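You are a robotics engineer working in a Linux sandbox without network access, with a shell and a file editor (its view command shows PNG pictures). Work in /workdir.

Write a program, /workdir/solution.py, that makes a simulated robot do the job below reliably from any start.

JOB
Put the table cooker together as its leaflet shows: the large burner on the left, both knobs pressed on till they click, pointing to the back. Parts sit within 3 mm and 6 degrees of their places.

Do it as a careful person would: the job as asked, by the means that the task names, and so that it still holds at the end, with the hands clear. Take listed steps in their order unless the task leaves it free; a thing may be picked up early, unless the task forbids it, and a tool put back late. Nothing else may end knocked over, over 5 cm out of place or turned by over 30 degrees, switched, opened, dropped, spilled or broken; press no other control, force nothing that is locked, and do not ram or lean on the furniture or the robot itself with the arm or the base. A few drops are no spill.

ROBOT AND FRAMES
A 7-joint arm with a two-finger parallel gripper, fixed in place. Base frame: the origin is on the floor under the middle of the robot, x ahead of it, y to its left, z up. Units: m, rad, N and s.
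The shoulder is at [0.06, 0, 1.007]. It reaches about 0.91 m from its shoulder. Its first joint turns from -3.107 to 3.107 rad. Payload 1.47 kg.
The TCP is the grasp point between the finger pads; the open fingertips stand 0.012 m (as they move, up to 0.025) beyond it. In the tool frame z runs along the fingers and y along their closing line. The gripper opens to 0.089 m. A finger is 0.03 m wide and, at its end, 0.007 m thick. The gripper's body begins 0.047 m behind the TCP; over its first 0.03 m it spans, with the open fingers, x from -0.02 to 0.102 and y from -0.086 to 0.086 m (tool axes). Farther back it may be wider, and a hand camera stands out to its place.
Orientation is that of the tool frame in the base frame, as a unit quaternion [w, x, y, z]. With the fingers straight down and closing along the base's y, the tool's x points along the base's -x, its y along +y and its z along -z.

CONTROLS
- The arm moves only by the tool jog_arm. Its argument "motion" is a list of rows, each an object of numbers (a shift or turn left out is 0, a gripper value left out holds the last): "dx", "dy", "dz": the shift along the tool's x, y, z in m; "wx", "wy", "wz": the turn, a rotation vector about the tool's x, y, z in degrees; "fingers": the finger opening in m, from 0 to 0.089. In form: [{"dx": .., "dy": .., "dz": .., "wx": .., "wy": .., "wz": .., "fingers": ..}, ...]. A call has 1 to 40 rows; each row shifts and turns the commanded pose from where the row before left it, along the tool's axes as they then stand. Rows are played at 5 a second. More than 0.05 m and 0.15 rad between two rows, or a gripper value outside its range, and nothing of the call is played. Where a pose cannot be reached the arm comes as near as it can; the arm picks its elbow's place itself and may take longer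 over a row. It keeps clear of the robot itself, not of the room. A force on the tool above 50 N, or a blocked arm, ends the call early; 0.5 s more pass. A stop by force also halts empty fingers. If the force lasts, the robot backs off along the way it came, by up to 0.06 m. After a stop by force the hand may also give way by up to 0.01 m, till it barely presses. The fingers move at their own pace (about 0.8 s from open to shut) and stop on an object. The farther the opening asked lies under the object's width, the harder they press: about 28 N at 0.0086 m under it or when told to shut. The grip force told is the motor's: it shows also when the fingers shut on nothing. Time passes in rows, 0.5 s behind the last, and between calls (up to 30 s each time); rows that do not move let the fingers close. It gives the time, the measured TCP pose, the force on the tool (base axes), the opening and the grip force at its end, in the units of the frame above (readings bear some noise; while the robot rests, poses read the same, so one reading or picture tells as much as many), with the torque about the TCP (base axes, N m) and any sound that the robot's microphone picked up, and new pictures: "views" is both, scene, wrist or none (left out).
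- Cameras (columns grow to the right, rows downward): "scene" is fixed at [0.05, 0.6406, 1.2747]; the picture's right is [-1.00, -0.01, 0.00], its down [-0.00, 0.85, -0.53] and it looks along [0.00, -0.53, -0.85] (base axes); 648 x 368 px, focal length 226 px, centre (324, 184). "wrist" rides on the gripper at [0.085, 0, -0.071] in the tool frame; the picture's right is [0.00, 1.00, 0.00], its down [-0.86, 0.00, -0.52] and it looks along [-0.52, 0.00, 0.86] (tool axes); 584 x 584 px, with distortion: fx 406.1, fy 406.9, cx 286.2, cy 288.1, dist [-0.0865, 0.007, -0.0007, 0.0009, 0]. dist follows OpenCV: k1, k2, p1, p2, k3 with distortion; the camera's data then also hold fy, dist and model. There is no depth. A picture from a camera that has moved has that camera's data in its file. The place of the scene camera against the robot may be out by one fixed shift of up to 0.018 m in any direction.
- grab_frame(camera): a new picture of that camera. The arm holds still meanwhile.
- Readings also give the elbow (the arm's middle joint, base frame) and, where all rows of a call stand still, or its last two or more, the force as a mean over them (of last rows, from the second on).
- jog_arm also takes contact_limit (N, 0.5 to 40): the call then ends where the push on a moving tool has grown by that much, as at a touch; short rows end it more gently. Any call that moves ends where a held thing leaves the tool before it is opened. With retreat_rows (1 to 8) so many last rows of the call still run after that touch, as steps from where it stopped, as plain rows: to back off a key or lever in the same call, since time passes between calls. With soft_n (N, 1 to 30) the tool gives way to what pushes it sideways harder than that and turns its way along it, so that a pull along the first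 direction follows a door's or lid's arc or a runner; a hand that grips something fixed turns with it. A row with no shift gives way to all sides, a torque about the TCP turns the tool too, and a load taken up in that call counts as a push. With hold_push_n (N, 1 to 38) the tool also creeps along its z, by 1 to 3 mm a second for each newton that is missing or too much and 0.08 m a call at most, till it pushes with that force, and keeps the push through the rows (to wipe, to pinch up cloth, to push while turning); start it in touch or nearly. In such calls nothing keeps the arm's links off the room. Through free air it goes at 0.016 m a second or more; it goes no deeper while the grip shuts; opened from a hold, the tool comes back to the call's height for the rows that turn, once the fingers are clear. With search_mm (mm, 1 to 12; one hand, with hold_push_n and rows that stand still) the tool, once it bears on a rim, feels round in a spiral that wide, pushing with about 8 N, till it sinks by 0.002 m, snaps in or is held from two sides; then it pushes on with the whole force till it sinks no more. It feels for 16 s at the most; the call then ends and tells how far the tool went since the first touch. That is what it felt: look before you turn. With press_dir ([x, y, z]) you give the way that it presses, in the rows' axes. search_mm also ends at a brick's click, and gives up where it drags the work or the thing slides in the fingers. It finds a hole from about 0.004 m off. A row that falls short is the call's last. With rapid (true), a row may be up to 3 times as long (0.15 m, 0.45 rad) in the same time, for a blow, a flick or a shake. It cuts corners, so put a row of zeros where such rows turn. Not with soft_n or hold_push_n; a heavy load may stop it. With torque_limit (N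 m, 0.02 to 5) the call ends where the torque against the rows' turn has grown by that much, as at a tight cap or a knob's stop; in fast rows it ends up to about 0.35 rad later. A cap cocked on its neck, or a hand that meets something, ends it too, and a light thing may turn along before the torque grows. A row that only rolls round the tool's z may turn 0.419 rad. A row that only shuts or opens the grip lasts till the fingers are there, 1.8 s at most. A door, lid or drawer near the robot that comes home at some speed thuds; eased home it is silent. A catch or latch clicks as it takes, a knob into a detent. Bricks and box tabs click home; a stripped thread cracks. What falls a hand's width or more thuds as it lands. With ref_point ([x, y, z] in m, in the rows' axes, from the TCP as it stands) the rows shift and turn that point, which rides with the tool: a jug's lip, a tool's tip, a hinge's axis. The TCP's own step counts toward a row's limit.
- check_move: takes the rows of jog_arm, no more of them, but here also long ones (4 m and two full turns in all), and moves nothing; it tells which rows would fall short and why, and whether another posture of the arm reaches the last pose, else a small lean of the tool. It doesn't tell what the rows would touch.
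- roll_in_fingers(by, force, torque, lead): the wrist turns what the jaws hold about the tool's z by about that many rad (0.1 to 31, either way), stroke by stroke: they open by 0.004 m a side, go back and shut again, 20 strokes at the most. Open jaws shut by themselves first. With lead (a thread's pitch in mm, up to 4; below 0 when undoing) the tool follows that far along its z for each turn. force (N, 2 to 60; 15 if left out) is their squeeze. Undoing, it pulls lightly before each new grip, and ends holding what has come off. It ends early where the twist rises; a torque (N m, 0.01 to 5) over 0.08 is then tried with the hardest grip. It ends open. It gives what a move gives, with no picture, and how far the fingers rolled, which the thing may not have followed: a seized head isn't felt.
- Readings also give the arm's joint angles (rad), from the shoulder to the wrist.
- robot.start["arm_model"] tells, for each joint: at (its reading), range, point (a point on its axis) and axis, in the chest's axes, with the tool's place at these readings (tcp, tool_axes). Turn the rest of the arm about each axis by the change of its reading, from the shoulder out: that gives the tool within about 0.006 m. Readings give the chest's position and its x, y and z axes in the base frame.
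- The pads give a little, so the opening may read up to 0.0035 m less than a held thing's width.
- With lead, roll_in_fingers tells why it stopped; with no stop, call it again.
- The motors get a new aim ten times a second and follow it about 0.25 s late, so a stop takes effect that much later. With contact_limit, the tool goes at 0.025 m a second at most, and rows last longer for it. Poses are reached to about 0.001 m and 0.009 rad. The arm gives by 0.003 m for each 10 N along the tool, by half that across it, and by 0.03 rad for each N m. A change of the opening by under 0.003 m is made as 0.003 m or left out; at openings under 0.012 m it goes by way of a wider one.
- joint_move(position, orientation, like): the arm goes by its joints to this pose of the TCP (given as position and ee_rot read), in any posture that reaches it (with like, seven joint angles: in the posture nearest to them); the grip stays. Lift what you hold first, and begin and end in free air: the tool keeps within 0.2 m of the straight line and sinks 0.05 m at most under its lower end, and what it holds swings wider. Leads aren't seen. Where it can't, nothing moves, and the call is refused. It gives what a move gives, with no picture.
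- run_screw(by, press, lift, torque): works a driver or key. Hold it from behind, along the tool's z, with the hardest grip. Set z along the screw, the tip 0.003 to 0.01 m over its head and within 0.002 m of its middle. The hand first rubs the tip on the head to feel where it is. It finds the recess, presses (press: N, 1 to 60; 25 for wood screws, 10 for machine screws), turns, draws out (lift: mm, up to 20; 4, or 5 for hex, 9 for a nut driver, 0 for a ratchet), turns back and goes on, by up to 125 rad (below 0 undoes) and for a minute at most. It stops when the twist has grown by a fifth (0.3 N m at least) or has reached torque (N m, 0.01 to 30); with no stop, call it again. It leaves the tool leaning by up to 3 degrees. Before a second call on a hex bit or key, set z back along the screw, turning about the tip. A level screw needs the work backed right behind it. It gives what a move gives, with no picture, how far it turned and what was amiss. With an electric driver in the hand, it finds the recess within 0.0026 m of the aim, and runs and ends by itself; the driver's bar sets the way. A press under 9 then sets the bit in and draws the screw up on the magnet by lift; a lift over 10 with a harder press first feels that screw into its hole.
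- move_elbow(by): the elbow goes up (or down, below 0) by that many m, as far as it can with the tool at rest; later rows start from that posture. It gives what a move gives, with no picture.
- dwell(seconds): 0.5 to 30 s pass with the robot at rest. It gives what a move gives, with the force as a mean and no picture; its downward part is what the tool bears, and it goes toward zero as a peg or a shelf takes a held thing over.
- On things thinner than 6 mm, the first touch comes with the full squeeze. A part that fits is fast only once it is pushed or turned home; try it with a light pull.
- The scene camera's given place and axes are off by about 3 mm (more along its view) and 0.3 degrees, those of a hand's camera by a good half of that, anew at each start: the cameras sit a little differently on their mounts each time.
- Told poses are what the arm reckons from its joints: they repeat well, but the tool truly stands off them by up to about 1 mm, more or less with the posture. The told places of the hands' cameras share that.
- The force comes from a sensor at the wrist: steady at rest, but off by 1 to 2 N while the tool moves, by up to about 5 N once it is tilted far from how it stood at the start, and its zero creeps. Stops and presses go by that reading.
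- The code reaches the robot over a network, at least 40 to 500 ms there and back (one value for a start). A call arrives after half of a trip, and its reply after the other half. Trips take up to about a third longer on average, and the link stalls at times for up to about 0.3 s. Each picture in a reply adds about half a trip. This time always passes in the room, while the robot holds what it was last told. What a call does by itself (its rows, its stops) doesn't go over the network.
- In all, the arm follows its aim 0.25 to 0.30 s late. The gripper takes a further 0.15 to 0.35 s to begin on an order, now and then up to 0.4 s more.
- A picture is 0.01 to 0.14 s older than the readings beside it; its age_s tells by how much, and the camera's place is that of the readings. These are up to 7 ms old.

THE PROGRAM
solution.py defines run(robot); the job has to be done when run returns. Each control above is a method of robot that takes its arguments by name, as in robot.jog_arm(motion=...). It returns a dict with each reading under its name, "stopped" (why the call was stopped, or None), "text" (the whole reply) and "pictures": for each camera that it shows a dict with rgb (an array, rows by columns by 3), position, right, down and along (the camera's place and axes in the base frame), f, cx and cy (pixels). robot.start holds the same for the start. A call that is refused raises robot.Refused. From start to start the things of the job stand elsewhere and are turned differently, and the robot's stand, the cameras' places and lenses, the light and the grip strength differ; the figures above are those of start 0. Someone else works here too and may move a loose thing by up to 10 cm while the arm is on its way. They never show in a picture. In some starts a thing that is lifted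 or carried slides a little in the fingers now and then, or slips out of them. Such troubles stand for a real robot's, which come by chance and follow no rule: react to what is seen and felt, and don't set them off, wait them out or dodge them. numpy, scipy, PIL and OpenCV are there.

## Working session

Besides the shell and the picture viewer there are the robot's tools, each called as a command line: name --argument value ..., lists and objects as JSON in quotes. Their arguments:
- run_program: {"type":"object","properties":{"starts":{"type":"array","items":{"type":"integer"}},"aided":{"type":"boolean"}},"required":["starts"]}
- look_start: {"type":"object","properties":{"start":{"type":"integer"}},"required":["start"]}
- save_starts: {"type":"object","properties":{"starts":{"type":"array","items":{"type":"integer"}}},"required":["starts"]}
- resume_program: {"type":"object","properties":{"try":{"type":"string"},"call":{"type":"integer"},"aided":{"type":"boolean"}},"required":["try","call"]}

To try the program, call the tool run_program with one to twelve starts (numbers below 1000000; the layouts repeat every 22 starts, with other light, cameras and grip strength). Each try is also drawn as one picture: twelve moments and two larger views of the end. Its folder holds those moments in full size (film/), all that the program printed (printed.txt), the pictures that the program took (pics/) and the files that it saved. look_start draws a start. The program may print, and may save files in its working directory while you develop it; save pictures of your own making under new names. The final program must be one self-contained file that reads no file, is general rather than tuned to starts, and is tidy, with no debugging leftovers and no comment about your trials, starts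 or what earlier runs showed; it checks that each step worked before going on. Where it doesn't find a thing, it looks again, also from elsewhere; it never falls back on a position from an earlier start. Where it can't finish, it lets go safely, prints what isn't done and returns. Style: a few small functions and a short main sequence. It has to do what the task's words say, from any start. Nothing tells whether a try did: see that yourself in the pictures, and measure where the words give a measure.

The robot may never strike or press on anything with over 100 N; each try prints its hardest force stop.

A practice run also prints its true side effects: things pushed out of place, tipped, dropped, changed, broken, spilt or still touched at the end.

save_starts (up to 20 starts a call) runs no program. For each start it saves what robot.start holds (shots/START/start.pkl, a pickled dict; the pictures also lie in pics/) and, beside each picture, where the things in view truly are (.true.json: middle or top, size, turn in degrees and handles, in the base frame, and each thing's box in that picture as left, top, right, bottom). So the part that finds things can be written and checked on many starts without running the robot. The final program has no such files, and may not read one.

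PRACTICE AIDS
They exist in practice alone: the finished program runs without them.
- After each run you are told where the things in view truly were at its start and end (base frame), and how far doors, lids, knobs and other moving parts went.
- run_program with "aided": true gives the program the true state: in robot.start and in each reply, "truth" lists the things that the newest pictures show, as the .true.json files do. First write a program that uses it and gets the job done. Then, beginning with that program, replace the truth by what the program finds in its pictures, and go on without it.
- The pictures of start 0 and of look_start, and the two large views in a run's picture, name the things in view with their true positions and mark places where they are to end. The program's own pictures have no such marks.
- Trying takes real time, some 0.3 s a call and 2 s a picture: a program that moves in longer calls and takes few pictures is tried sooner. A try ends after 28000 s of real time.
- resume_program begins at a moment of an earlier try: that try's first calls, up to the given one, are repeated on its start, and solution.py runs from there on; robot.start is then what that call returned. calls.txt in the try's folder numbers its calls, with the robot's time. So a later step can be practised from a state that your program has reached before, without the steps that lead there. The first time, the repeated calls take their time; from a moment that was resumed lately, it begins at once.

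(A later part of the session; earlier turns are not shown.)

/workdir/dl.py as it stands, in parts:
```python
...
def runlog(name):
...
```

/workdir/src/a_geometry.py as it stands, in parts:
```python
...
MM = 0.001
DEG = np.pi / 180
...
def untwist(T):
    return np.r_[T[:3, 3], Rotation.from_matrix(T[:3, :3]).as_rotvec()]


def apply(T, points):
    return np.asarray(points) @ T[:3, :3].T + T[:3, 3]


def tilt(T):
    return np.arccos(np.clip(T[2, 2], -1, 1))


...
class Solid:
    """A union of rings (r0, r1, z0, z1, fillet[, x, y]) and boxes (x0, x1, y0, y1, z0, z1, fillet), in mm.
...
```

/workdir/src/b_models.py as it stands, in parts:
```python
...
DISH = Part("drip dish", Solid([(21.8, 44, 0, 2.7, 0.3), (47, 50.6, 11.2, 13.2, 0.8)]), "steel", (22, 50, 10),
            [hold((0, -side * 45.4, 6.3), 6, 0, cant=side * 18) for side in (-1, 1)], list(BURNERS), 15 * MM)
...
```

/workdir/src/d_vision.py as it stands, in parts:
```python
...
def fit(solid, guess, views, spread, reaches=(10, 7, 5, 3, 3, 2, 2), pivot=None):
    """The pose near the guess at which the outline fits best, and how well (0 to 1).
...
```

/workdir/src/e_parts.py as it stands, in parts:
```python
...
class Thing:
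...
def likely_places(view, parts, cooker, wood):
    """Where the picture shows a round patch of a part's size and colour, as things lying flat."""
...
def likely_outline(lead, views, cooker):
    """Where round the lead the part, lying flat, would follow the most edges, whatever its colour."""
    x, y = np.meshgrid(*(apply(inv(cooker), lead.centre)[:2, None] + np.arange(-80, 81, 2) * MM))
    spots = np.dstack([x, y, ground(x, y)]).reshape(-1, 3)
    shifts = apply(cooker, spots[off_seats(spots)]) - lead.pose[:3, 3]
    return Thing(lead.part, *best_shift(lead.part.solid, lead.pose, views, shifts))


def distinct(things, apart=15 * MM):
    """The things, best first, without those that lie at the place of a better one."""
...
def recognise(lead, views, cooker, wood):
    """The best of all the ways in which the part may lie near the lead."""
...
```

View /workdir/v.png

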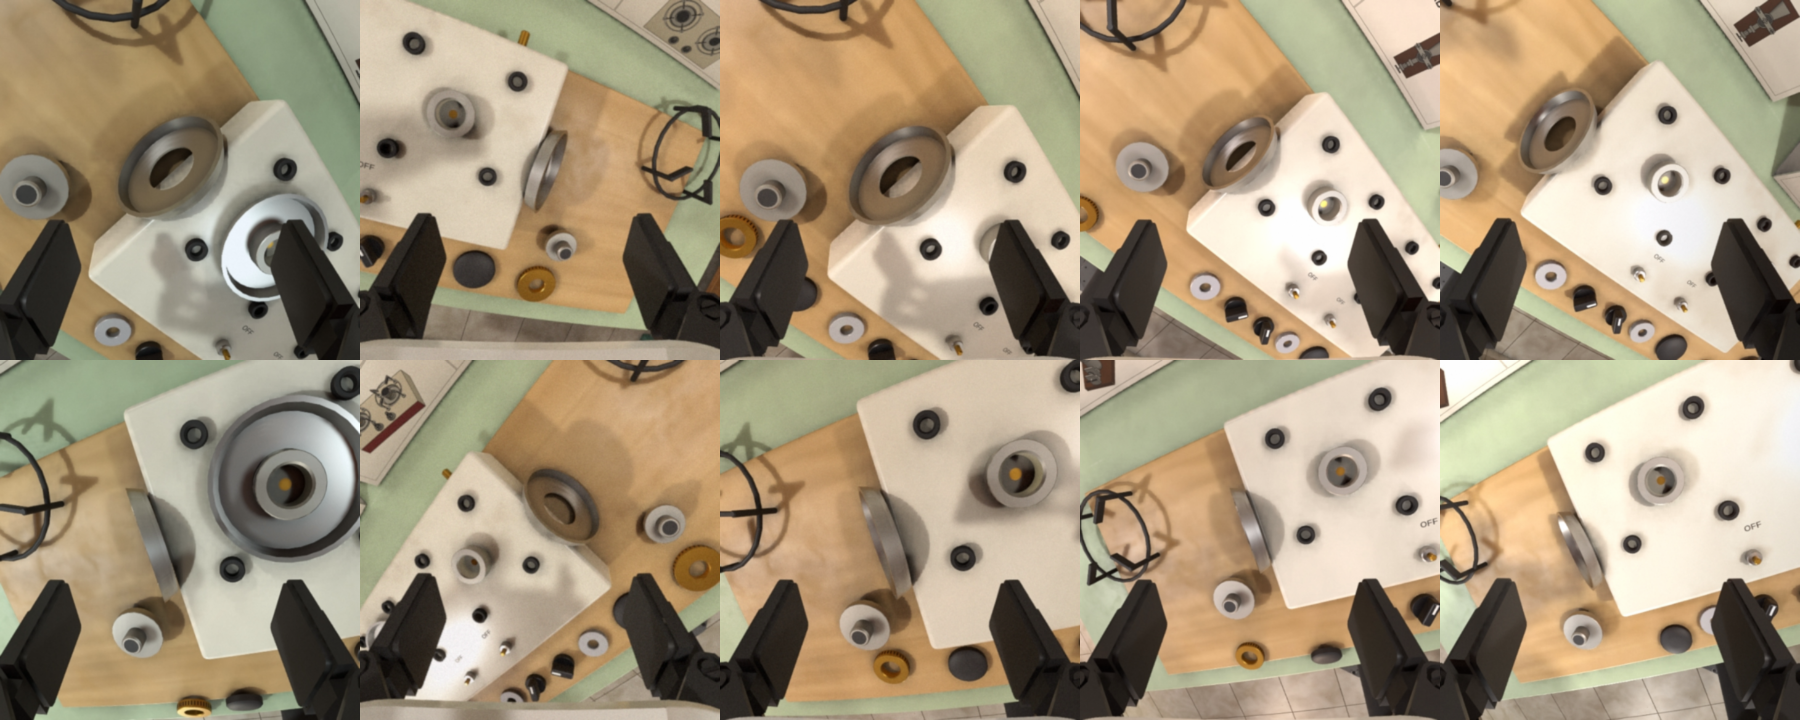

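```bash
cd /workdir; export OMP_NUM_THREADS=1 OPENBLAS_NUM_THREADS=1; cat > t26.py <<'E'
from dl import *
import sys,re,multiprocessing as mp
DISH.rests=(42*DEG,64*DEG)
def work(s):
    L=runlog(f'015_start{s}'); C=L['cooker']; W=L['wood']; out=[]
    tr=[l for l in open(f'runs/015_start{s}/trace.txt')]; i=next(k for k,l in enumerate(tr) if 'GIVEUP' in l); j=max(k for k in range(i) if 'DROP' in tr[k])
    n=eval(re.search(r'pics (\[.*?\])',tr[j+3]).group(1)); f=next(f for f in L['fits'] if f['n']==n)
    views=[L['views'][k] for k in n]; lead=Thing(DISH,f['guess']); out.append(f'{s} '+tr[j+2].strip()[-40:])
    for p in [lead,*distinct(likely_places(views[0],[DISH],C,W))[:3],likely_outline(lead,views,C)]:
        r=recognise(p,views,C,W); out.append('   %s -> %s T%.0f %.2f'%((apply(inv(C),p.centre)/MM).round(),(apply(inv(C),r.centre)/MM).round(),tilt(r.pose)/DEG,r.score))
    return '\n'.join(out)
print('\n'.join(mp.Pool(2).map(work,(245,248,252,257,260))))
E
python t26.py
cat > t27.py <<'E'
from dl import *
import multiprocessing as mp
REC=Solid([(0,12.2,10.6,11,0.2)],shade=-1)
def work(f):
    L=runlog(f.split('/')[1]); out=[]
    for r in L['fits']:
        if r['stack']==['recognise'] and r['share']>.45 and r['name'][-3:]=='cap':
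            vs=[L['views'][n] for n in r['n']]; t=min((t for t in vs[1].truth if t['name']==r['name']),key=lambda t:norm(t['centre']-r['pose'][:3,3]),default=None)
            if t and norm(t['centre']-r['pose'][:3,3])<.012:
                p,s=fit(REC,r['pose'],vs,(1,1,2,1,1,1),(4,3,2,2)); out.append((t['tilt']>90,round(s,2),round(r['share'],2),t['tilt'],round(tilt(r['pose'])/DEG),f[14:17],(untwist(inv(r['pose'])@p)[:3]/MM).round(1).tolist()))
    return out
R=sorted(o for l in mp.Pool(2).map(work,sorted(glob.glob('runs/01[45]*/log.pkl'))) for o in l)
up=[r for r in R if not r[0]]; dn=[r for r in R if r[0]]
print(len(up),up[-4:]); print(len(dn),*dn[::3],sep='\n')
E
python t27.py
```

```text
245 1.] [(array([-206.,  -19.,  -22.]), 67)]
   [-192.  -13.  -59.] -> [-199.  -30.   43.] T63 0.16
   [-39. -61.   7.] -> [-30. -50.  48.] T77 0.29
   [-90. -93.   7.] -> [-89. -92.   6.] T0 0.10
   [-128.  -75.    7.] -> [-128.  -76.    6.] T0 0.07
   [-118.    5.    7.] -> [-96.   1.   7.] T0 0.71
248   36.] [(array([209., -28., -24.]), 63)]
   [185. -20.   7.] -> [185. -21.   6.] T0 0.12
   [106. -26.   7.] -> [106. -27.   6.] T0 0.13
   [223. -36. -59.] -> [210. -28. -24.] T63 0.49
   [196. -36. -59.] -> [209. -28. -21.] T62 0.35
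   [193. -24. -59.] -> [202. -37.  -4.] T64 0.22
252 9.] [(array([-206.,  -27.,  -21.]), 67)]
   [-200.  -20.  -59.] -> [-207.  -25.  -16.] T67 0.22
   [-49. -64.   7.] -> [-49. -62.   6.] T0 0.10
   [-282. -109.  -59.] -> [-282. -109.  -60.] T0 0.08
   [-252. -139.  -59.] -> [-252. -138.  -60.] T0 0.11
   [-144.  -72.    7.] -> [-144.  -72.    6.] T0 0.13
257 7.] [(array([-203.,  -29.,  -20.]), 72)]
   [-189.  -22.    7.] -> [-187.  -23.    6.] T0 0.11
   [-187.  -30.    7.] -> [-187.  -30.    6.] T0 0.11
   [-218.  -28.  -59.] -> [-201.  -28.  -15.] T55 0.17
   [-280. -105.  -59.] -> [-281. -105.  -60.] T0 0.07
   [-263. -100.  -59.] -> [-262. -100.  -60.] T0 0.09
260 6.] [(array([-213.,  -39.,  -25.]), 58)]
   [-151.  -22.    7.] -> [-151.  -20.    6.] T0 0.10
   [-206.  -40.  -59.] -> [-214.  -38.  -16.] T63 0.26
   [-288. -173.  -59.] -> [-289. -172.  -60.] T0 0.13
   [-240. -143.  -59.] -> [-238. -141.  -59.] T0 0.09
   [-211.  -40.  -59.] -> [-208.  -38.  -22.] T48 0.17
63 [(False, 0.03, np.float64(0.88), 0, 0, '233', [0.4, -0.0, -0.8]), (False, 0.03, np.float64(0.89), 0, 0, '260', [0.1, -0.4, 0.5]), (False, 0.03, np.float64(0.92), 33, 32, '257', [-0.4, 0.2, -0.4]), (False, 0.07, np.float64(0.69), 0, 0, '257', [-0.4, 0.1, -0.3])]
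34
(True, 0.13, np.float64(0.54), 180, 0, '262', [0.1, -1.0, -0.2])
(True, 0.59, np.float64(0.84), 171, 9, '248', [-0.8, -0.2, -2.0])
(True, 0.61, np.float64(0.8), 170, 10, '248', [-0.8, -0.2, -2.1])
(True, 0.62, np.float64(0.78), 180, 3, '248', [-0.3, -0.4, -2.2])
(True, 0.63, np.float64(0.86), 171, 9, '248', [-0.9, -0.3, -1.9])
(True, 0.66, np.float64(0.7), 180, 4, '262', [0.0, -0.3, -1.8])
(True, 0.67, np.float64(0.69), 180, 4, '262', [-0.0, -0.2, -1.8])
(True, 0.68, np.float64(0.68), 180, 5, '262', [0.1, -0.2, -2.0])
(True, 0.68, np.float64(0.7), 180, 4, '262', [-0.1, -0.3, -2.3])
(True, 0.69, np.float64(0.81), 180, 6, '243', [-0.4, -0.4, -2.2])
(True, 0.7, np.float64(0.7), 180, 4, '262', [-0.0, -0.2, -2.2])
(True, 0.78, np.float64(0.81), 180, 6, '243', [-0.7, -0.2, -2.6])
```

```bash
cd /workdir && ls && wc -l src/* && cat src/a_geometry.py src/b_models.py src/c_arm.py
```

```text
build.sh
dev
dl.py
gu.py
gu2.py
hs.py
mont.py
old
pics
runs
shots
show.py
solution.py
src
start0
stats.py
sub.py
t1.py
t10.py
t11.py
t12.py
t13.py
t14.py
t15.py
t16.py
t17.py
t18.py
t19.py
t2.py
t20.py
t21.py
t22.py
t23.py
t24.py
t25.py
t26.py
t27.py
t3.py
t4.py
t5.py
t6.py
t7.py
t8.py
t9.py
tab.py
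tab.txt
tab2.py
tf.pkl
v.png
  151 src/a_geometry.py
  116 src/b_models.py
  129 src/c_arm.py
  188 src/d_vision.py
  169 src/e_parts.py
  135 src/f_plan.py
  319 src/g_job.py
 1207 total
"""Assemble the table cooker in the order of its leaflet.

Everything is found with the wrist camera: colour suggests where a part may be, and the
outline of the part's model is then fitted to the edges in the pictures.
Poses are 4x4 matrices in the base frame unless said otherwise.
"""
from dataclasses import dataclass, replace
from functools import cached_property

import cv2
import numpy as np
from numpy.linalg import inv, norm
from scipy.spatial.transform import Rotation

MM = 0.001
DEG = np.pi / 180
X, Y, Z = np.eye(3)


# ---------------------------------------------------------------- geometry

def unit(v):
    return v / (norm(v, axis=-1, keepdims=True) + 1e-12)


def shift(offset):
    T = np.eye(4)
    T[:3, 3] = offset
    return T


def turn(vector):
    T = np.eye(4)
    T[:3, :3] = Rotation.from_rotvec(vector).as_matrix()
    return T


def twist(six):
    return shift(six[:3]) @ turn(six[3:])


def untwist(T):
    return np.r_[T[:3, 3], Rotation.from_matrix(T[:3, :3]).as_rotvec()]


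def apply(T, points):
    return np.asarray(points) @ T[:3, :3].T + T[:3, 3]


def tilt(T):
    return np.arccos(np.clip(T[2, 2], -1, 1))


def near(A, B, distance, angle):
    miss = untwist(inv(A) @ B)
    return norm(miss[:3]) < distance and norm(miss[3:]) < angle


class Solid:
    """A union of rings (r0, r1, z0, z1, fillet[, x, y]) and boxes (x0, x1, y0, y1, z0, z1, fillet), in mm.

    Its shade is -1 if it is darker than what lies round it and 1 if it is lighter; a mark is a solid on its top.
    """

    def __init__(self, rings=(), boxes=(), shade=0, mark=None, step=3 * MM):
        self.shade, self.mark = shade, mark
        self.rings = np.array([(*ring, 0, 0)[:7] for ring in rings], float).reshape(-1, 7) * MM
        self.boxes = np.array(boxes, float).reshape(-1, 7) * MM
        edges = np.vstack([self._ring_edges(ring, step) for ring in self.rings]
                          + [self._box_edges(box, step) for box in self.boxes])
        self.spine, self.tangent, self.outward, self.fillet = np.split(edges, [3, 6, 9], axis=1)
        self.skin = self.spine + self.fillet * self.outward
        self.centre = (self.skin.min(0) + self.skin.max(0)) / 2

    @staticmethod
    def _ring_edges(ring, step):
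        r0, r1, z0, z1, fillet, x, y = ring
        corners = {}
        for r, side in [(r0 + fillet, -1), (r1 - fillet, 1)][int(r0 == 0):]:
            for z, end in (z0 + fillet, -1), (z1 - fillet, 1):
                corners[round(r, 6), round(z, 6)] = side, end
        rows = [(x, y, z, *Z, *X, r1) for z in np.arange(z0 + fillet + step / 2, z1 - fillet - step / 2, step)]
        for (r, z), (side, end) in corners.items():
            for a in np.linspace(0, 2 * np.pi, int(np.clip(2 * np.pi * r / step, 20, 72)), endpoint=False):
                c, s = np.cos(a), np.sin(a)
                rows.append((x + r * c, y + r * s, z, -s, c, 0, *unit(np.array([side * c, side * s, end])), fillet))
        return rows

    @staticmethod
    def _box_edges(box, step):
        ends = np.round([box[0:6:2] + box[6], box[1:6:2] - box[6]], 6).T
        rows = []
        for k, axis in enumerate(np.eye(3)):
            along = np.linspace(*ends[k], int(np.ptp(ends[k]) / step) + 2)[1:-1]
            grid = np.meshgrid(*[along if j == k else np.unique(ends[j]) for j in range(3)])
            for p in np.stack(grid, -1).reshape(-1, 3):
                rows.append((*p, *axis, *unit(np.sign(p - ends.mean(1)) * (1 - axis)), box[6]))
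        return np.reshape(rows, (-1, 10))

    def distance(self, p):
        """Signed distance of points from the surface."""
        x, y, z = np.moveaxis(p, -1, 0)
        best = box_distance(self.boxes, p)
        for r0, r1, z0, z1, fillet, cx, cy in self.rings:
            r = np.hypot(x - cx, y - cy)
            a = (np.maximum(r - r1, r0 - r) if r0 else r - r1) + fillet
            b = np.maximum(z - z1, z0 - z) + fillet
            gap = np.hypot(np.maximum(a, 0), np.maximum(b, 0)) + np.minimum(np.maximum(a, b), 0)
            best = np.minimum(best, gap - fillet)
        return best

    def _clear(self, points, rays, *stages):
        """Which of the rays miss the solid at all the given distances (mm) from their points."""
        clear = np.ones(len(points), bool)
        for steps in stages:
            probes = points[clear, None] + rays[clear, None] * (np.array(steps) * MM)[:, None]
            clear[clear] = self.distance(probes).min(1) > 0
        return clear

    def outline(self, eye):
        """The silhouettes and creases seen from eye, as rows of point, tangent, worth and shade."""
        rays = unit(eye - self.spine)
        across = unit(np.cross(self.tangent, rays))
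        ahead = [1, 4, 6, 9, 12, 15], range(18, 70, 4)
        creases, rows, ones = self.fillet[:, 0] < 3 * MM, [], np.ones(len(rays))
        for side in (1, -1):
            free = self._clear(self.spine + side * (self.fillet + 0.3 * MM) * across, rays, [-2, 0, 2, -5], *ahead)
            rows.append(np.c_[self.spine + side * self.fillet * across, side * self.tangent, ones, self.shade * ones][free])
            creases &= ~free
        creases[creases] = self._clear((self.skin + 0.3 * MM * self.outward)[creases], rays[creases], [0, 2], *ahead)
        rows.append(np.c_[self.skin, self.tangent, 0.4 * ones, 0 * ones][creases])
        if self.mark and unit(eye - self.mark.centre)[2] > 0.3:
            rows.append(self.mark.outline(eye))
        return np.vstack(rows)


def box_distance(boxes, p):
    best = np.full(p.shape[:-1], np.inf)
    for box in boxes:
        a, b, c = (np.maximum(p[..., k] - box[2 * k + 1], box[2 * k] - p[..., k]) + box[6] for k in range(3))
        outside = np.sqrt(np.maximum(a, 0) ** 2 + np.maximum(b, 0) ** 2 + np.maximum(c, 0) ** 2)
        best = np.minimum(best, outside + np.minimum(np.maximum(a, np.maximum(b, c)), 0) - box[6])
    return best


def boxes_hide(boxes, eye, points):
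    """Which points lie behind one of the boxes, seen from eye."""
    rays = (points - eye + 1e-9).T
    a, b = (boxes[:, 0:6:2] - eye)[..., None] / rays, (boxes[:, 1:6:2] - eye)[..., None] / rays
    enter, leave = np.minimum(a, b).max(1), np.maximum(a, b).min(1)
    return ((enter < leave) & (enter < 1) & (enter > 0)).any(0)


# ---------------------------------------------------------------- the cooker, its parts and the gripper

# The cooker's frame lies on its top, midway between the burners; x is to the right, y to the back.
BURNERS = np.array([[-97, 0, 0], [97, 0, 0]]) * MM
SPINDLES = np.array([[-40, -99, 0], [40, -99, 0]]) * MM
SOCKETS = np.array([burner + np.array([x, y, 0]) * 48.08 * MM for burner in BURNERS for x in (-1, 1) for y in (-1, 1)])
SOCKET_SHAPES = Solid([(0, 9, 0, 6.4, 0.8, x, y) for x, y, _ in SOCKETS / MM], shade=-1)
FITTINGS = Solid([(0, 9, 0, 6.4, 0.8, x, y) for x, y, _ in SOCKETS / MM]
                 + [(13.5, 21, 0, 15, 0.5, x, y) for x, y, _ in BURNERS / MM]
                 + [(0, r, 0, top, 0.5, x, y) for x, y, _ in SPINDLES / MM for r, top in ((7, 7.5), (3, 16))])
FURNITURE = np.array([[-190, 190, -128, 86, -100, 0, 0],  # the cooker's case
                      [-450, 450, -239, 96, -100, -66, 0],  # the board
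                      [-900, 900, -500, 500, -200, -78, 0],  # the table
                      [-900, 900, 185, 500, -100, 200, 0]]) * MM  # where the leaflets stand
USUAL_TOP_HEIGHT = 0.82

SHOULDER = np.array([0.06, 0.0, 1.007])
CAMERA = np.array([0.085, 0.0, -0.071])
FULL_OPENING = 0.089
PLAY = 0.010  # how much wider than a part the fingers are opened


def fingertip(opening):
    """How far the fingertips stand beyond the TCP: the fingers swing on links of 55 mm."""
    return np.sqrt(0.055 ** 2 - (opening / 2 - 0.009) ** 2) - 0.030


def gripper_boxes(opening):
    """The fingers, their links, the palm and the camera, in the tool frame."""
    gap, tip = opening / 2 / MM, fingertip(opening) / MM
    boxes = [(-15, 15, *sorted((side * gap, side * (gap + 8))), tip - 42, tip, 0) for side in (-1, 1)]
    boxes += [(-17, 17, *sorted((side * gap, side * (gap + 26))), -50, tip - 40, 0) for side in (-1, 1)]
    boxes += [(-23, 23, -gap - 45, gap + 45, -80, -45, 0), (-44, 44, -68, 68, -200, -75, 0),
              (20, 105, -28, 28, -110, -45, 0)]
    return np.array(boxes) * MM


def hold(point, width, cost, pitch=0, slide=0, depth=0, cant=0, spin=0):
    """A way to hold a part (mm, degrees): the tool's pose in the part's frame, the width held and a cost.

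    The point lies between the pads, that deep from their tips and slid that far from their middle.
    """
    axes = turn(Z * spin * DEG) @ turn(X * cant * DEG) @ turn(-Y * pitch * DEG) @ turn(X * np.pi)
    tool = shift(np.array(point) * MM) @ axes @ shift([slide * MM, 0, depth * MM - fingertip(width * MM)])
    return tool, width * MM, cost


def upright_holds(width, bottom, slide=8, spins=(0,)):
    """Holds from above in which the fingers' lowest corners stay just over the height bottom."""
    return [hold((0, 0, bottom + 1.3), width, (pitch / 30) ** 2, pitch, slide * np.sign(pitch),
                 -(15 - slide) * np.tan(abs(pitch) * DEG), spin=spin)
            for pitch in (0, 7, 14, 21, 28, -7, -14, -21) for spin in spins]


def sideways_holds(width, height, spins=(0,)):
    """Holds across a disc from all round, for a part that has tipped over."""
    return [hold((0, 0, height), width, 2 + abs(pitch) / 90, pitch, depth=8, spin=spin)
            for pitch in range(-170, 181, 10) for spin in spins]


@dataclass(eq=False)
class Part:
    name: str
    solid: Solid
    colour: str
    face: tuple  # inner radius, outer radius and height (mm) of the round face that shows from above
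    holds: list
    seats: list  # where its origin belongs, in the cooker's frame
    entry: float  # how far above its seat it begins to engage
    symmetry: int = 0  # in how many turns about its axis it looks the same; 0 if it is round
    rests: tuple = ()  # the tilts at which it can lie on its side
    righting: float = 0.0  # a tilt from which it falls back toward upright


def burner_base(size, radius, burner):
    solid = Solid([(0, 12.2, 0, 15, 1.5), (0, radius, 13.3, 23.9, 0.5), (0, 11.1, 22, 40.8, 1.2)],
                  mark=Solid([(0, 7.9, 40.8, 41.2, 0.2)], shade=-1))
    holds = upright_holds(22, 25.5, 4) + sideways_holds(2 * radius, 19)
    return Part(f"{size} burner base", solid, "steel", (9, radius, 24), holds, [burner + 1.7 * MM * Z], 13.5 * MM,
                rests=(np.arctan2(13, radius - 12.5), np.arctan2(15.5, 11 - radius)), righting=68 * DEG)


def flame_ring(size, radius, burner):
    return Part(f"{size} flame ring", Solid([(12.3, radius, 0, 9.8, 0.3)]), "brass", (12, radius, 10),
                upright_holds(2 * radius, 0.3), [burner + 26 * MM * Z], 17 * MM)


def burner_cap(size, radius, burner):
    return Part(f"{size} burner cap", Solid([(0, radius, 0, 7.5, 0.8)], shade=-1), "black", (0, radius, 8),
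                upright_holds(2 * radius, 0), [burner + 36 * MM * Z], 7 * MM)


DISH = Part("drip dish", Solid([(21.8, 44, 0, 2.7, 0.3), (47, 50.6, 11.2, 13.2, 0.8)]), "steel", (22, 50, 10),
            [hold((0, -side * 45.4, 6.3), 6, 0, cant=side * 18) for side in (-1, 1)], list(BURNERS), 15 * MM)
SUPPORT = Part("pan support",
               Solid([(64.6, 70.2, 21.8, 27.4, 2.8)]
                     + [(0, 3.5, 0, 57, 0.5, 68 * x, 68 * y) for x, y in ((1, 0), (0, 1), (-1, 0), (0, -1))],
                     [(*ends, -2.5, 2.5, 46.6, 57.8, 0.5) for ends in ((33, 69), (-69, -33))]
                     + [(-2.5, 2.5, *ends, 46.6, 57.8, 0.5) for ends in ((33, 69), (-69, -33))], shade=-1),
               "black", (65, 70, 25),
               [hold((side * (48 - abs(pitch) / 5), 0, 52), 5, (pitch / 30) ** 2, pitch, depth=9)
                for pitch in range(-24, 73, 8) for side in (-1, 1)]
               + [hold((-61, 0, 52), 7, 6 + (pitch / 30) ** 2, pitch, depth=9) for pitch in (48, 56, 64, 72)],
               list(BURNERS), 7 * MM, symmetry=4)
BEZEL = Part("knob bezel", Solid([(7.9, 20.9, 0, 7.4, 0.4)]), "steel", (8, 21, 8), upright_holds(41.6, 0),
             list(SPINDLES), 16 * MM)
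KNOB = Part("gas knob",
            Solid([(0, 16.9, 0, 8.8, 0.5)], [(-5.6, 5.6, -15.7, 15.7, 4, 26.2, 2.3)], shade=-1,
                  mark=Solid(boxes=[(-1.4, 1.4, 1.8, 14.8, 26.2, 26.6, 0.2)], shade=1, step=MM)),
            "black", (0, 17, 9), upright_holds(12, 9, 0, (90, -90)) + sideways_holds(33.8, 5, (0, 90, 180, -90)),
            list(SPINDLES + 8 * MM * Z), 9 * MM, symmetry=1, rests=(94 * DEG, 124 * DEG), righting=45 * DEG)
LEAFLET_ORDER = [DISH, burner_base("large", 28.6, BURNERS[0]), burner_base("small", 21.6, BURNERS[1]),
                 flame_ring("large", 28.7, BURNERS[0]), flame_ring("small", 21.8, BURNERS[1]),
                 burner_cap("large", 29, BURNERS[0]), burner_cap("small", 22, BURNERS[1]), SUPPORT, BEZEL, KNOB]


# ---------------------------------------------------------------- the arm

def azimuth(point):
    return np.arctan2(point[1], point[0] - SHOULDER[0])


def tool_axes(point, lean=0.0, roll=0.0):
    """The fingers down, leaning away from the robot; without roll the camera is on the far side."""
    return turn(Z * azimuth(point)) @ turn(-Y * lean) @ turn(X * np.pi) @ turn(Z * roll)


def posture(T):
    """A tool pose as (azimuth, radius, height, lean about x, lean about y, roll)."""
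    local = inv(tool_axes(T[:3, 3])) @ T
    swing = unit(np.cross(Z, local[:3, 2])) * tilt(local)
    roll = untwist(turn(-swing) @ local)[5]
    return np.array([azimuth(T[:3, 3]), norm((T[:3, 3] - SHOULDER)[:2]), T[2, 3], *swing[:2], roll])


def from_posture(six):
    angle, radius, height, swing_x, swing_y, roll = six
    point = np.array([SHOULDER[0] + radius * np.cos(angle), radius * np.sin(angle), height])
    return shift(point) @ tool_axes(point) @ turn([swing_x, swing_y, 0]) @ turn(Z * roll)


def spare_reach(T):
    """How much farther the wrist could stretch from the shoulder with the tool at T."""
    wrist = T[:3, 3] - 0.247 * T[:3, 2] - SHOULDER
    along = wrist @ T[:3, 2]
    return 0.648 - np.hypot(norm(wrist - along * T[:3, 2]) - 0.076, along)


def viewpoint(target, distance, roll=0.0, lean=20 * DEG, angle=24 * DEG):
    """A tool pose within reach from which the camera sees the target at that angle from the fingers' line."""
    sight = CAMERA + distance * np.array([-np.sin(angle), 0, np.cos(angle)])
    for lean in np.arange(lean, 70 * DEG, 3 * DEG):
        T = shift(target) @ tool_axes(target, lean, roll) @ shift(-sight)
        if spare_reach(T) > 0.03:
            break
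    return T


class Arm:
    """The robot's controls in terms of poses."""

    def __init__(self, robot):
        self.robot = robot
        self.reading = robot.start
        self.mount = np.eye(4)  # the camera's true pose in the frame that it is told to have
        self.clicked = False

    @property
    def pose(self):
        w, x, y, z = self.reading["ee_rot"]
        return shift(self.reading["position"]) @ turn(Rotation.from_quat([x, y, z, w]).as_rotvec())

    @property
    def opening(self):
        return self.reading["finger_gap"]

    def jog(self, rows, **options):
        """Play the rows; False if they were stopped."""
        for first in range(0, len(rows), 40):
            self.reading = self.robot.jog_arm(motion=rows[first:first + 40], **options)
            self.clicked |= any(sound in self.reading["text"].partition("heard:")[2] for sound in ("snap", "click"))
            if self.reading["stopped"]:
                return False
        return True

    def follow(self, poses, fingers=None, **options):
        rows = []
        for before, after in zip([self.pose, *poses], poses):
            step = untwist(inv(before) @ after) / [1, 1, 1, DEG, DEG, DEG]
            rows.append(dict(zip(("dx", "dy", "dz", "wx", "wy", "wz"), map(float, step))))
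        if fingers is not None:
            rows[0]["fingers"] = float(fingers)
        return self.jog(rows + [{}], **options)

    def line(self, goal, step=0.02, **options):
        """Move straight to the goal."""
        start = self.pose
        way = untwist(inv(start) @ goal)
        count = int(max(norm(way[:3]) / step, norm(way[3:]) / 0.1)) + 1
        return self.follow([start @ twist(way * k / count) for k in range(1, count + 1)], **options)

    def approach(self, goal, way, stages):
        """Come gently to the goal from one way, by stages (mm): each works off what the joints left of the last."""
        for stage in stages:
            step = 1.5 * MM if stage == stages[-1] else 5 * MM
            if not self.line(shift(way * stage * MM) @ goal, step, contact_limit=4):
                return

    def press(self, force, way=0 * X, **options):
        """Push straight down with that force, while sliding along the way."""
        row = dict(zip(("dx", "dy", "dz"), (way @ self.pose[:3, :3] / 5).tolist()))
        self.jog([row] * 5, hold_push_n=force, press_dir=(-self.pose[2, :3]).tolist(), **options)

    def give_way(self):
        """Take the sideways load off the tool."""
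        self.line(shift(np.array(self.reading["wrist_force"]) * [1, 1, 0] * 0.15 * MM) @ self.pose)

    def grip(self, opening):
        self.jog([{"fingers": float(np.clip(opening, 0, FULL_OPENING))}])

    def sweep(self, goals, step=0.035, **options):
        """Move through the goals on arcs round the robot, never rolling the wrist through its stop."""
        poses, start = [], posture(self.pose)
        for goal in goals:
            way = posture(goal) - start
            length = norm(way[:3] * [max(start[1], start[1] + way[1]), 1, 1])
            count = int(max(length / step, (abs(way[0]) + norm(way[3:5]) + abs(way[5])) / 0.13)) + 1
            poses += [from_posture(start + way * k / count) for k in range(1, count + 1)]
            start = start + way
        return self.follow(poses, **options)

    def unfold(self, goal):
        """Go to the goal with the elbow up and the wrist in the middle of its range."""
        x, y, z, w = Rotation.from_matrix(goal[:3, :3]).as_quat()
        try:
            self.reading = self.robot.joint_move(position=goal[:3, 3].tolist(), orientation=[w, x, y, z],
                                                 like=[float(azimuth(goal[:3, 3])), 0, 0, 1.8, 0, 1.4, 0])
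        except self.robot.Refused:
            self.sweep([goal])

    def picture(self):
        self.jog([{}], views="wrist")
        return View(self.reading["pictures"]["wrist"], self.mount, self.pose, self.opening)
```

```bash
cd /workdir && cat src/d_vision.py src/e_parts.py
```

```text
# ---------------------------------------------------------------- pictures and model fitting

class View:
    """One picture of the wrist camera."""

    def __init__(self, picture, mount, tool, opening):
        axes = Rotation.from_matrix(np.column_stack([picture[k] for k in ("right", "down", "along")]))
        self.told = shift(picture["position"]) @ turn(axes.as_rotvec())
        self.pose = self.told @ mount
        self.tool = tool
        self.lens = np.array([[picture["f"], 0, picture["cx"]], [0, picture["fy"], picture["cy"]], [0, 0, 1]])
        self.dist = np.array(picture["dist"], float)
        self.rgb = cv2.GaussianBlur(np.asarray(picture["rgb"], np.float32), (0, 0), 0.8)
        self.screens = [(tool, gripper_boxes(opening)[:6])]  # (pose, boxes) of what may hide things

    @property
    def eye(self):
        return self.pose[:3, 3]

    @cached_property
    def edge_maps(self):
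        """For eight directions, how clear an edge of that direction passes near each pixel."""
        dx, dy = (cv2.Sobel(self.rgb, -1, *order, scale=1 / 8) for order in ((1, 0), (0, 1)))
        slopes = np.array([norm(dy * np.cos(a) - dx * np.sin(a), axis=-1) for a in np.arange(8) * np.pi / 8])
        squares = np.maximum(slopes - np.roll(slopes, 4, axis=0), 0) ** 2
        return np.array([cv2.GaussianBlur(cv2.dilate(s / (s + 36), np.ones((3, 3))), (0, 0), 2) for s in squares])

    def project(self, points):
        q = (points - self.eye) @ self.pose[:3, :3]
        x, y = np.moveaxis(np.clip(q[..., :2] / np.maximum(q[..., 2:], 1e-4), -1.3, 1.3), -1, 0)
        k1, k2, p1, p2, k3 = self.dist
        r = x * x + y * y
        f = 1 + r * (k1 + r * (k2 + r * k3))
        u, v = x * f + 2 * p1 * x * y + p2 * (r + 2 * x * x), y * f + p1 * (r + 2 * y * y) + 2 * p2 * x * y
        return np.stack([u, v], -1) * self.lens.diagonal()[:2] + self.lens[:2, 2]

    def on_level(self, pixels, height):
        """Where the pixels' rays meet a level plane."""
        xy = cv2.undistortPoints(np.reshape(pixels, (-1, 1, 2)).astype(float), self.lens, self.dist)[:, 0]
        rays = np.c_[xy, np.ones(len(xy))] @ self.pose[:3, :3].T
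        return self.eye + rays * (height - self.eye[2]) / rays[:, 2:]

    def sample(self, pixels):
        u, v = np.moveaxis(np.float32(pixels), -1, 0)
        colour = cv2.remap(self.rgb, u, v, cv2.INTER_LINEAR, borderMode=cv2.BORDER_REPLICATE) if u.size else u
        return colour.reshape(*u.shape, 3)

    def shows(self, points):
        pixels = self.project(points)
        seen = np.array(((pixels > 4) & (pixels < np.array(self.rgb.shape[1::-1]) - 5)).all(-1))
        for frame, boxes in self.screens:
            local = inv(frame)
            seen[seen] = ~boxes_hide(boxes, apply(local, self.eye), apply(local, points[seen]))
        return seen


def find_edges(view, points, tangents, shades, reach):
    """Search across each outline point for an edge.

    Gives the way to the edge in pixels, how that changes as the point moves, and the edge's clearness (0 to 1).
    """
    pixels = view.project(points)
    along = unit(view.project(points + MM * tangents) - pixels)
    across = along[:, ::-1] * [1, -1]
    normals = unit(np.cross(tangents, points - view.eye))
    gain = ((view.project(points + MM * normals) - pixels) * across).sum(1, keepdims=True) / MM
    steps = np.arange(-np.ceil(reach) - 2, np.ceil(reach) + 2.1, 0.5)
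    lines = pixels[:, None] + steps[:, None] * across[:, None]
    colour = sum(view.sample(lines + k * along[:, None]) for k in (-1.2, 0, 1.2)) / 3
    change = (colour[:, 4:] - colour[:, :-4]) / 2
    slope = norm(change, axis=-1) * (change.sum(-1) * gain * shades[:, None] >= 0)
    before, here, after, steps = slope[:, :-2], slope[:, 1:-1], slope[:, 2:], steps[3:-3]
    merit = (here >= after) * (here > before) * here * np.exp(-0.5 * (steps / reach) ** 2)
    best = np.arange(len(points)), merit.argmax(1)
    a, b, c = before[best], here[best], after[best]
    way = steps[best[1]] + 0.25 * np.clip((a - c) / np.minimum(a - 2 * b + c, -1e-6), -1, 1)
    return way, gain * normals, (merit[best] > 0) * b * b / (b * b + 36)


def match_outline(view, solid, T, reach):
    """Match the solid's outline at T with the picture: points, gradients, ways, weights and the share that fits."""
    outline = solid.outline(apply(inv(T), view.eye))
    outline = outline[view.shows(apply(T, outline[:, :3]))]
    if len(outline) < 12:
        return np.zeros((0, 3)), np.zeros((0, 3)), np.zeros(0), np.zeros(0), 0.0
    points, tangents, worth = apply(T, outline[:, :3]), outline[:, 3:6] @ T[:3, :3].T, outline[:, 6]
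    way, gradient, clearness = find_edges(view, points, tangents, outline[:, 7], reach)
    weight = worth ** (reach / 2) * clearness / (1 + (2 * way / reach) ** 2) * min(1.0, 80 / worth.sum())
    return points, gradient, way, weight, np.average(clearness * np.exp(-0.5 * way ** 2), weights=worth)


def best_shift(solid, T, views, shifts):
    """The pose, moved by one of the shifts, at which the outline follows the most edges, and its rough score."""
    scores = np.zeros(len(shifts))
    for view in views:
        outline = solid.outline(apply(inv(T), view.eye))
        outline = outline[view.shows(apply(T, outline[:, :3]))]
        outline = outline[::len(outline) // 60 + 1]
        points = apply(T, outline[:, :3])
        along = view.project(points + MM * outline[:, 3:6] @ T[:3, :3].T) - view.project(points)
        direction = np.rint(np.arctan2(along[:, 1], along[:, 0]) * 8 / np.pi).astype(int) % 8
        pixels = np.rint(view.project(points + shifts[:, None])).clip(0, np.array(view.rgb.shape[1::-1]) - 1)
        u, v = np.moveaxis(pixels.astype(int), -1, 0)
        scores += view.edge_maps[direction, v, u] @ outline[:, 6] / max(outline[:, 6].sum(), 15)
    return shift(shifts[scores.argmax()]) @ T, scores.max()


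def jacobian(frame, points, gradient):
    """How the pixels move with a twist of the points in the given frame."""
    gradient = gradient @ frame[:3, :3]
    return np.c_[gradient, np.cross(apply(inv(frame), points), gradient)]


def fit(solid, guess, views, spread, reaches=(10, 7, 5, 3, 3, 2, 2), pivot=None):
    """The pose near the guess at which the outline fits best, and how well (0 to 1).

    The spread tells how sure the guess is, in mm and degrees along the axes of the pivot (the solid's middle).
    """
    prior = np.diag((np.array(spread) * [MM, MM, MM, DEG, DEG, DEG]) ** -2.0)
    middle = shift(solid.centre) if pivot is None else pivot
    T = guess
    for reach in reaches:
        matrix, vector = prior.copy(), -prior @ untwist(inv(guess @ middle) @ T @ middle)
        shares = []
        for view in views:
            points, gradient, way, weight, share = match_outline(view, solid, T, reach)
            J = jacobian(T @ middle, points, gradient)
            matrix += J.T @ (J * weight[:, None])
            vector += J.T @ (weight * way)
            shares.append(share)
        T = T @ middle @ twist(np.linalg.solve(matrix, vector)) @ inv(middle)
    return T, float(np.mean(shares))


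# ---------------------------------------------------------------- finding the cooker

def dark_spots(view):
    """Pixels of small, round, dark things on a bright ground."""
    grey = view.rgb.mean(2)
    ground = cv2.morphologyEx(grey, cv2.MORPH_CLOSE, np.ones((35, 35), np.uint8))
    contours, _ = cv2.findContours((grey < 0.55 * ground).astype(np.uint8), cv2.RETR_LIST, cv2.CHAIN_APPROX_NONE)
    circles = [(cv2.minEnclosingCircle(c), cv2.contourArea(cv2.convexHull(c))) for c in contours]
    return np.array([centre for (centre, r), area in circles if 5 < r < 16 and area > 0.55 * np.pi * r * r])


def spot_cooker(view):
    """The cooker's rough pose from the pattern of its eight rubber sockets, or None."""
    spots = dark_spots(view)
    if len(spots) < len(SOCKETS):
        return None
    spots = view.on_level(spots, USUAL_TOP_HEIGHT) @ [1, 1j, 0]
    pattern = SOCKETS @ [1, 1j, 0]
    best, least = None, 3 * MM
    for first in spots:
        for last in spots:
            factor = (last - first) / (pattern[-1] - pattern[0])
            middle = (first + last) / 2
            facing_robot = (1j * factor * np.conj(middle)).real > 0
            if 0.8 < abs(factor) < 1.25 and facing_robot:
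                miss = np.abs((middle + factor * pattern)[:, None] - spots).min(1).mean()
                if miss < least:
                    best, least = (middle, factor), miss
    if best is None:
        return None
    middle, factor = best
    centre = view.eye + (np.array([middle.real, middle.imag, USUAL_TOP_HEIGHT]) - view.eye) / abs(factor)
    return shift(centre - 3 * MM * Z) @ turn(Z * np.angle(factor))


def calibrate(cooker, views, height_spread):
    """Fit the cooker's pose and the camera's mount to the sockets in all views."""
    prior = np.diag((np.array([20, 20, height_spread, 0.02, 0.02, 10, 2, 2, 3, 0.3, 0.3, 0.3])
                     * np.tile([MM, MM, MM, DEG, DEG, DEG], 2)) ** -2.0)
    mount = np.eye(4)
    for reach in (12, 12, 10, 8, 6, 4, 3, 2, 2):
        matrix, vector, shares = prior.copy(), -prior @ np.r_[np.zeros(6), untwist(mount)], []
        for view in views:
            view.pose = view.told @ mount
            points, gradient, way, weight, share = match_outline(view, SOCKET_SHAPES, cooker, reach)
            J = np.c_[jacobian(cooker, points, gradient), -jacobian(view.pose, points, gradient)]
            matrix += J.T @ (J * weight[:, None])
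            vector += J.T @ (weight * way)
            shares.append(share)
        step = np.linalg.solve(matrix, vector)
        cooker, mount = cooker @ twist(step[:6]), mount @ twist(step[6:])
    return cooker, mount, min(shares)


# ---------------------------------------------------------------- finding the parts

FLAT, LOOSE = (6, 6, 0.1, 0.05, 0.05, 20), (6, 6, 6, 15, 15, 20)


@dataclass(eq=False)
class Thing:
    part: Part
    pose: np.ndarray
    score: float = 1.0

    @property
    def centre(self):
        return apply(self.pose, self.part.solid.centre)

    @property
    def points(self):
        return apply(self.pose, self.part.solid.skin)


def ground(x, y):
    """The height of the case, the board or the table, in the cooker's frame."""
    return np.select([(x > box[0]) & (x < box[1]) & (y > box[2]) & (y < box[3]) for box in FURNITURE[:2]],
                     FURNITURE[:2, 5], FURNITURE[2, 5])


def off_seats(points):
    """Which points of the cooker's frame lie away from the burners' mounts and the spindles."""
    return norm(points[..., None, :2] - np.vstack([BURNERS, SPINDLES])[:, :2], axis=-1).min(-1) > 20 * MM


def colours(rgb, wood):
    """Which samples may be brass, black or steel, judged against the board's wood."""
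    r, g, b = np.moveaxis(np.log(rgb / wood + 0.02), -1, 0)
    brass = b - g < -0.2
    steel = (b - g > 0.1) & (g - r - 0.6 * (b - g) < 0.115) & (g > -0.95)
    return {"brass": brass, "black": (g < -0.6) & ~brass, "steel": steel, "bright": g > 0.12}


def likely_places(view, parts, cooker, wood):
    """Where the picture shows a round patch of a part's size and colour, as things lying flat."""
    x, y = np.meshgrid(np.arange(-600, 600, 2) * MM, np.arange(-330, 190, 2) * MM)
    grid = apply(cooker, np.dstack([x, y, ground(x, y) + 12 * MM]))
    seen = view.shows(grid)
    masks = colours(view.sample(view.project(grid)), wood)
    masks["steel"] &= ~(masks["bright"] & (ground(x, y) == 0))
    other = np.uint8(masks["brass"] | masks["black"] | masks["steel"] | ~seen)
    beyond = cv2.morphologyEx(np.pad(other, 55, constant_values=1), cv2.MORPH_OPEN, np.ones((55, 55)))[55:-55, 55:-55]
    seen &= (beyond == 0) | (ground(x, y) > FURNITURE[2, 5])
    radii = 2 * np.hypot(*np.mgrid[-45:46, -45:46])
    height = view.eye[2] - grid[..., 2].min()
    for part in parts:
        inner, outer = np.array(part.face[:2]) * height / (height - (part.face[2] - 12) * MM)
        face = (radii >= inner) & (radii <= outer)
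        around = (radii > outer + 3) & (radii < outer + 8)
        match = cv2.filter2D(np.float32(masks[part.colour] & seen), -1, face / face.sum() - around / around.sum(),
                             borderType=cv2.BORDER_CONSTANT)
        match = cv2.GaussianBlur(match, (0, 0), 0.7)
        for i, j in np.argwhere((match > 0.2) & (match == cv2.dilate(match, np.ones((21, 21))))):
            point = view.on_level(view.project(grid[i, j]), grid[i, j, 2] + (part.face[2] - 12) * MM)[0]
            yield Thing(part, cooker @ shift(apply(inv(cooker), point) - part.face[2] * MM * Z), match[i, j])


def likely_outline(lead, views, cooker):
    """Where round the lead the part, lying flat, would follow the most edges, whatever its colour."""
    x, y = np.meshgrid(*(apply(inv(cooker), lead.centre)[:2, None] + np.arange(-80, 81, 2) * MM))
    spots = np.dstack([x, y, ground(x, y)]).reshape(-1, 3)
    shifts = apply(cooker, spots[off_seats(spots)]) - lead.pose[:3, 3]
    return Thing(lead.part, *best_shift(lead.part.solid, lead.pose, views, shifts))


def distinct(things, apart=15 * MM):
    """The things, best first, without those that lie at the place of a better one."""
    kept = []
    for thing in sorted(things, key=lambda thing: -thing.score):
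        if all(norm((thing.centre - other.centre)[:2]) > apart for other in kept):
            kept.append(thing)
    return kept


def flat_poses(lead):
    part = lead.part
    spins = np.arange(0, 360, 36) / part.symmetry if part.symmetry else [0]
    return [lead.pose @ turn(Z * spin * DEG) for spin in spins]


def on_ground(part, pose, cooker):
    """The pose moved up or down until the part touches the ground."""
    x, y, z = apply(inv(cooker) @ pose, part.solid.skin).T
    return shift(Z * (ground(x, y) - z).max()) @ pose


def leaning_poses(lead, views, cooker):
    """The few ways to lean or lie near the lead that the pictures' edges support best."""
    part, middle = lead.part, shift(lead.part.solid.centre)
    leans = [(0, 0)] + [(lean * DEG, way) for lean in (7, 15, 27) for way in range(0, 360, 45)]
    leans += [(rest, way) for rest in part.rests for way in range(0, 360, 24)]
    sight = sum(view.eye - lead.centre for view in views)
    across = np.arange(-21, 22, 3) * MM
    shifts = np.array([(x, y, 0) + sight * up / sight[2] for x in across for y in across for up in (-4 * MM, 0, 4 * MM)])
    guesses = [on_ground(part, shift(lead.centre) @ turn(lean * np.array([np.cos(way * DEG), np.sin(way * DEG), 0]))
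                         @ shift(-lead.pose[:3, 3]) @ pose @ inv(middle), cooker)
               for pose in flat_poses(lead) for lean, way in leans]
    rough = sorted((best_shift(part.solid, guess, views, shifts) for guess in guesses), key=lambda r: -r[1])
    return [pose for pose, _ in rough[:8]]


def best_fit(part, guesses, spread, views, cooker, wood):
    """Fit the part from the best of the guesses; score it by its edges, its colour and how it meets the ground."""
    if len(guesses) > 3:
        rough = sorted((fit(part.solid, guess, views, spread, (12, 8, 4)) for guess in guesses), key=lambda r: -r[1])
        guesses = [pose for pose, _ in rough[:3]]
    things = []
    for guess in guesses:
        pose, share = fit(part.solid, guess, views, spread)
        inside = apply(pose, part.solid.skin - 2.5 * MM * part.solid.outward)
        hits = [colours(view.sample(view.project(inside)), wood)[part.colour] & view.shows(inside) for view in views]
        gap = box_distance(FURNITURE, apply(inv(cooker) @ pose, part.solid.skin)).min()
        resting = np.interp(gap / MM, [-9, -4, 3, 8], [0.3, 1, 1, 0.85])
        if abs(gap) < 4 * MM:
            sight = unit(sum(view.eye - pose[:3, 3] for view in views))
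            pose = shift(-gap * sight / sight[2]) @ pose
        things.append(Thing(part, pose, share * min(1.0, 0.55 + np.mean(hits, axis=1).max()) * resting))
    return max(things, key=lambda thing: thing.score)


def recognise(lead, views, cooker, wood):
    """The best of all the ways in which the part may lie near the lead."""
    part, middle = lead.part, shift(lead.part.solid.centre)
    flat = best_fit(part, flat_poses(lead), FLAT, views, cooker, wood)
    leaning = best_fit(part, [flat.pose] + leaning_poses(lead, views, cooker), LOOSE, views, cooker, wood)
    if part.rests:
        flipped = leaning.pose @ middle @ turn(X * np.pi) @ inv(middle)
        leaning = best_fit(part, [leaning.pose, flipped], LOOSE, views, cooker, wood)
    return leaning if leaning.score > flat.score + 0.12 else flat


def leads_in(views, parts, cooker, wood):
    """Places worth a close look, the likeliest first."""
    places = [place for view in views for place in likely_places(view, parts, cooker, wood)
              if off_seats(apply(inv(cooker), place.centre))]
    places = [place for part in parts for place in distinct(p for p in places if p.part is part)[:8]]
    fits = [best_fit(place.part, flat_poses(place), FLAT, [view for view in views if view.shows(place.centre)] or views,
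                     cooker, wood) for place in places]
    sure = distinct(thing for thing in fits if thing.score > 0.6)
    return sure + [place for place in places if all(norm(place.centre - thing.centre) > 25 * MM for thing in sure)]


def wood_colour(views, cooker):
    x, y = np.meshgrid(np.r_[-440:-250:10, 250:440:10] * MM, np.arange(-220, 80, 10) * MM)
    board = apply(cooker, np.dstack([x, y, ground(x, y)]))
    return np.median(np.vstack([view.sample(view.project(board))[view.shows(board)] for view in views]), axis=0)


def clutter_in(views, point, cooker, wood, but):
    """Points over the board near a place at which all the views show something else than wood or table."""
    centre = apply(inv(cooker), point)
    x, y, height = np.meshgrid(centre[0] + np.arange(-130, 131, 4) * MM, centre[1] + np.arange(-130, 131, 4) * MM,
                               np.arange(6, 55, 12) * MM)
    points = apply(cooker, np.stack([x, y, ground(x, y) + height], -1)[(ground(x, y) < 0) & (y > -0.26)])
    points = points[views[0].shows(points)]
    for view in views:
        masks = colours(view.sample(view.project(points)), wood)
        points = points[masks["brass"] | masks["black"] | masks["steel"] | ~view.shows(points)]
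        hull = cv2.convexHull(np.float32(view.project(but.points)))
        points = points[[cv2.pointPolygonTest(hull, pixel, True) < -6 for pixel in view.project(points).tolist()]]
    return points
```

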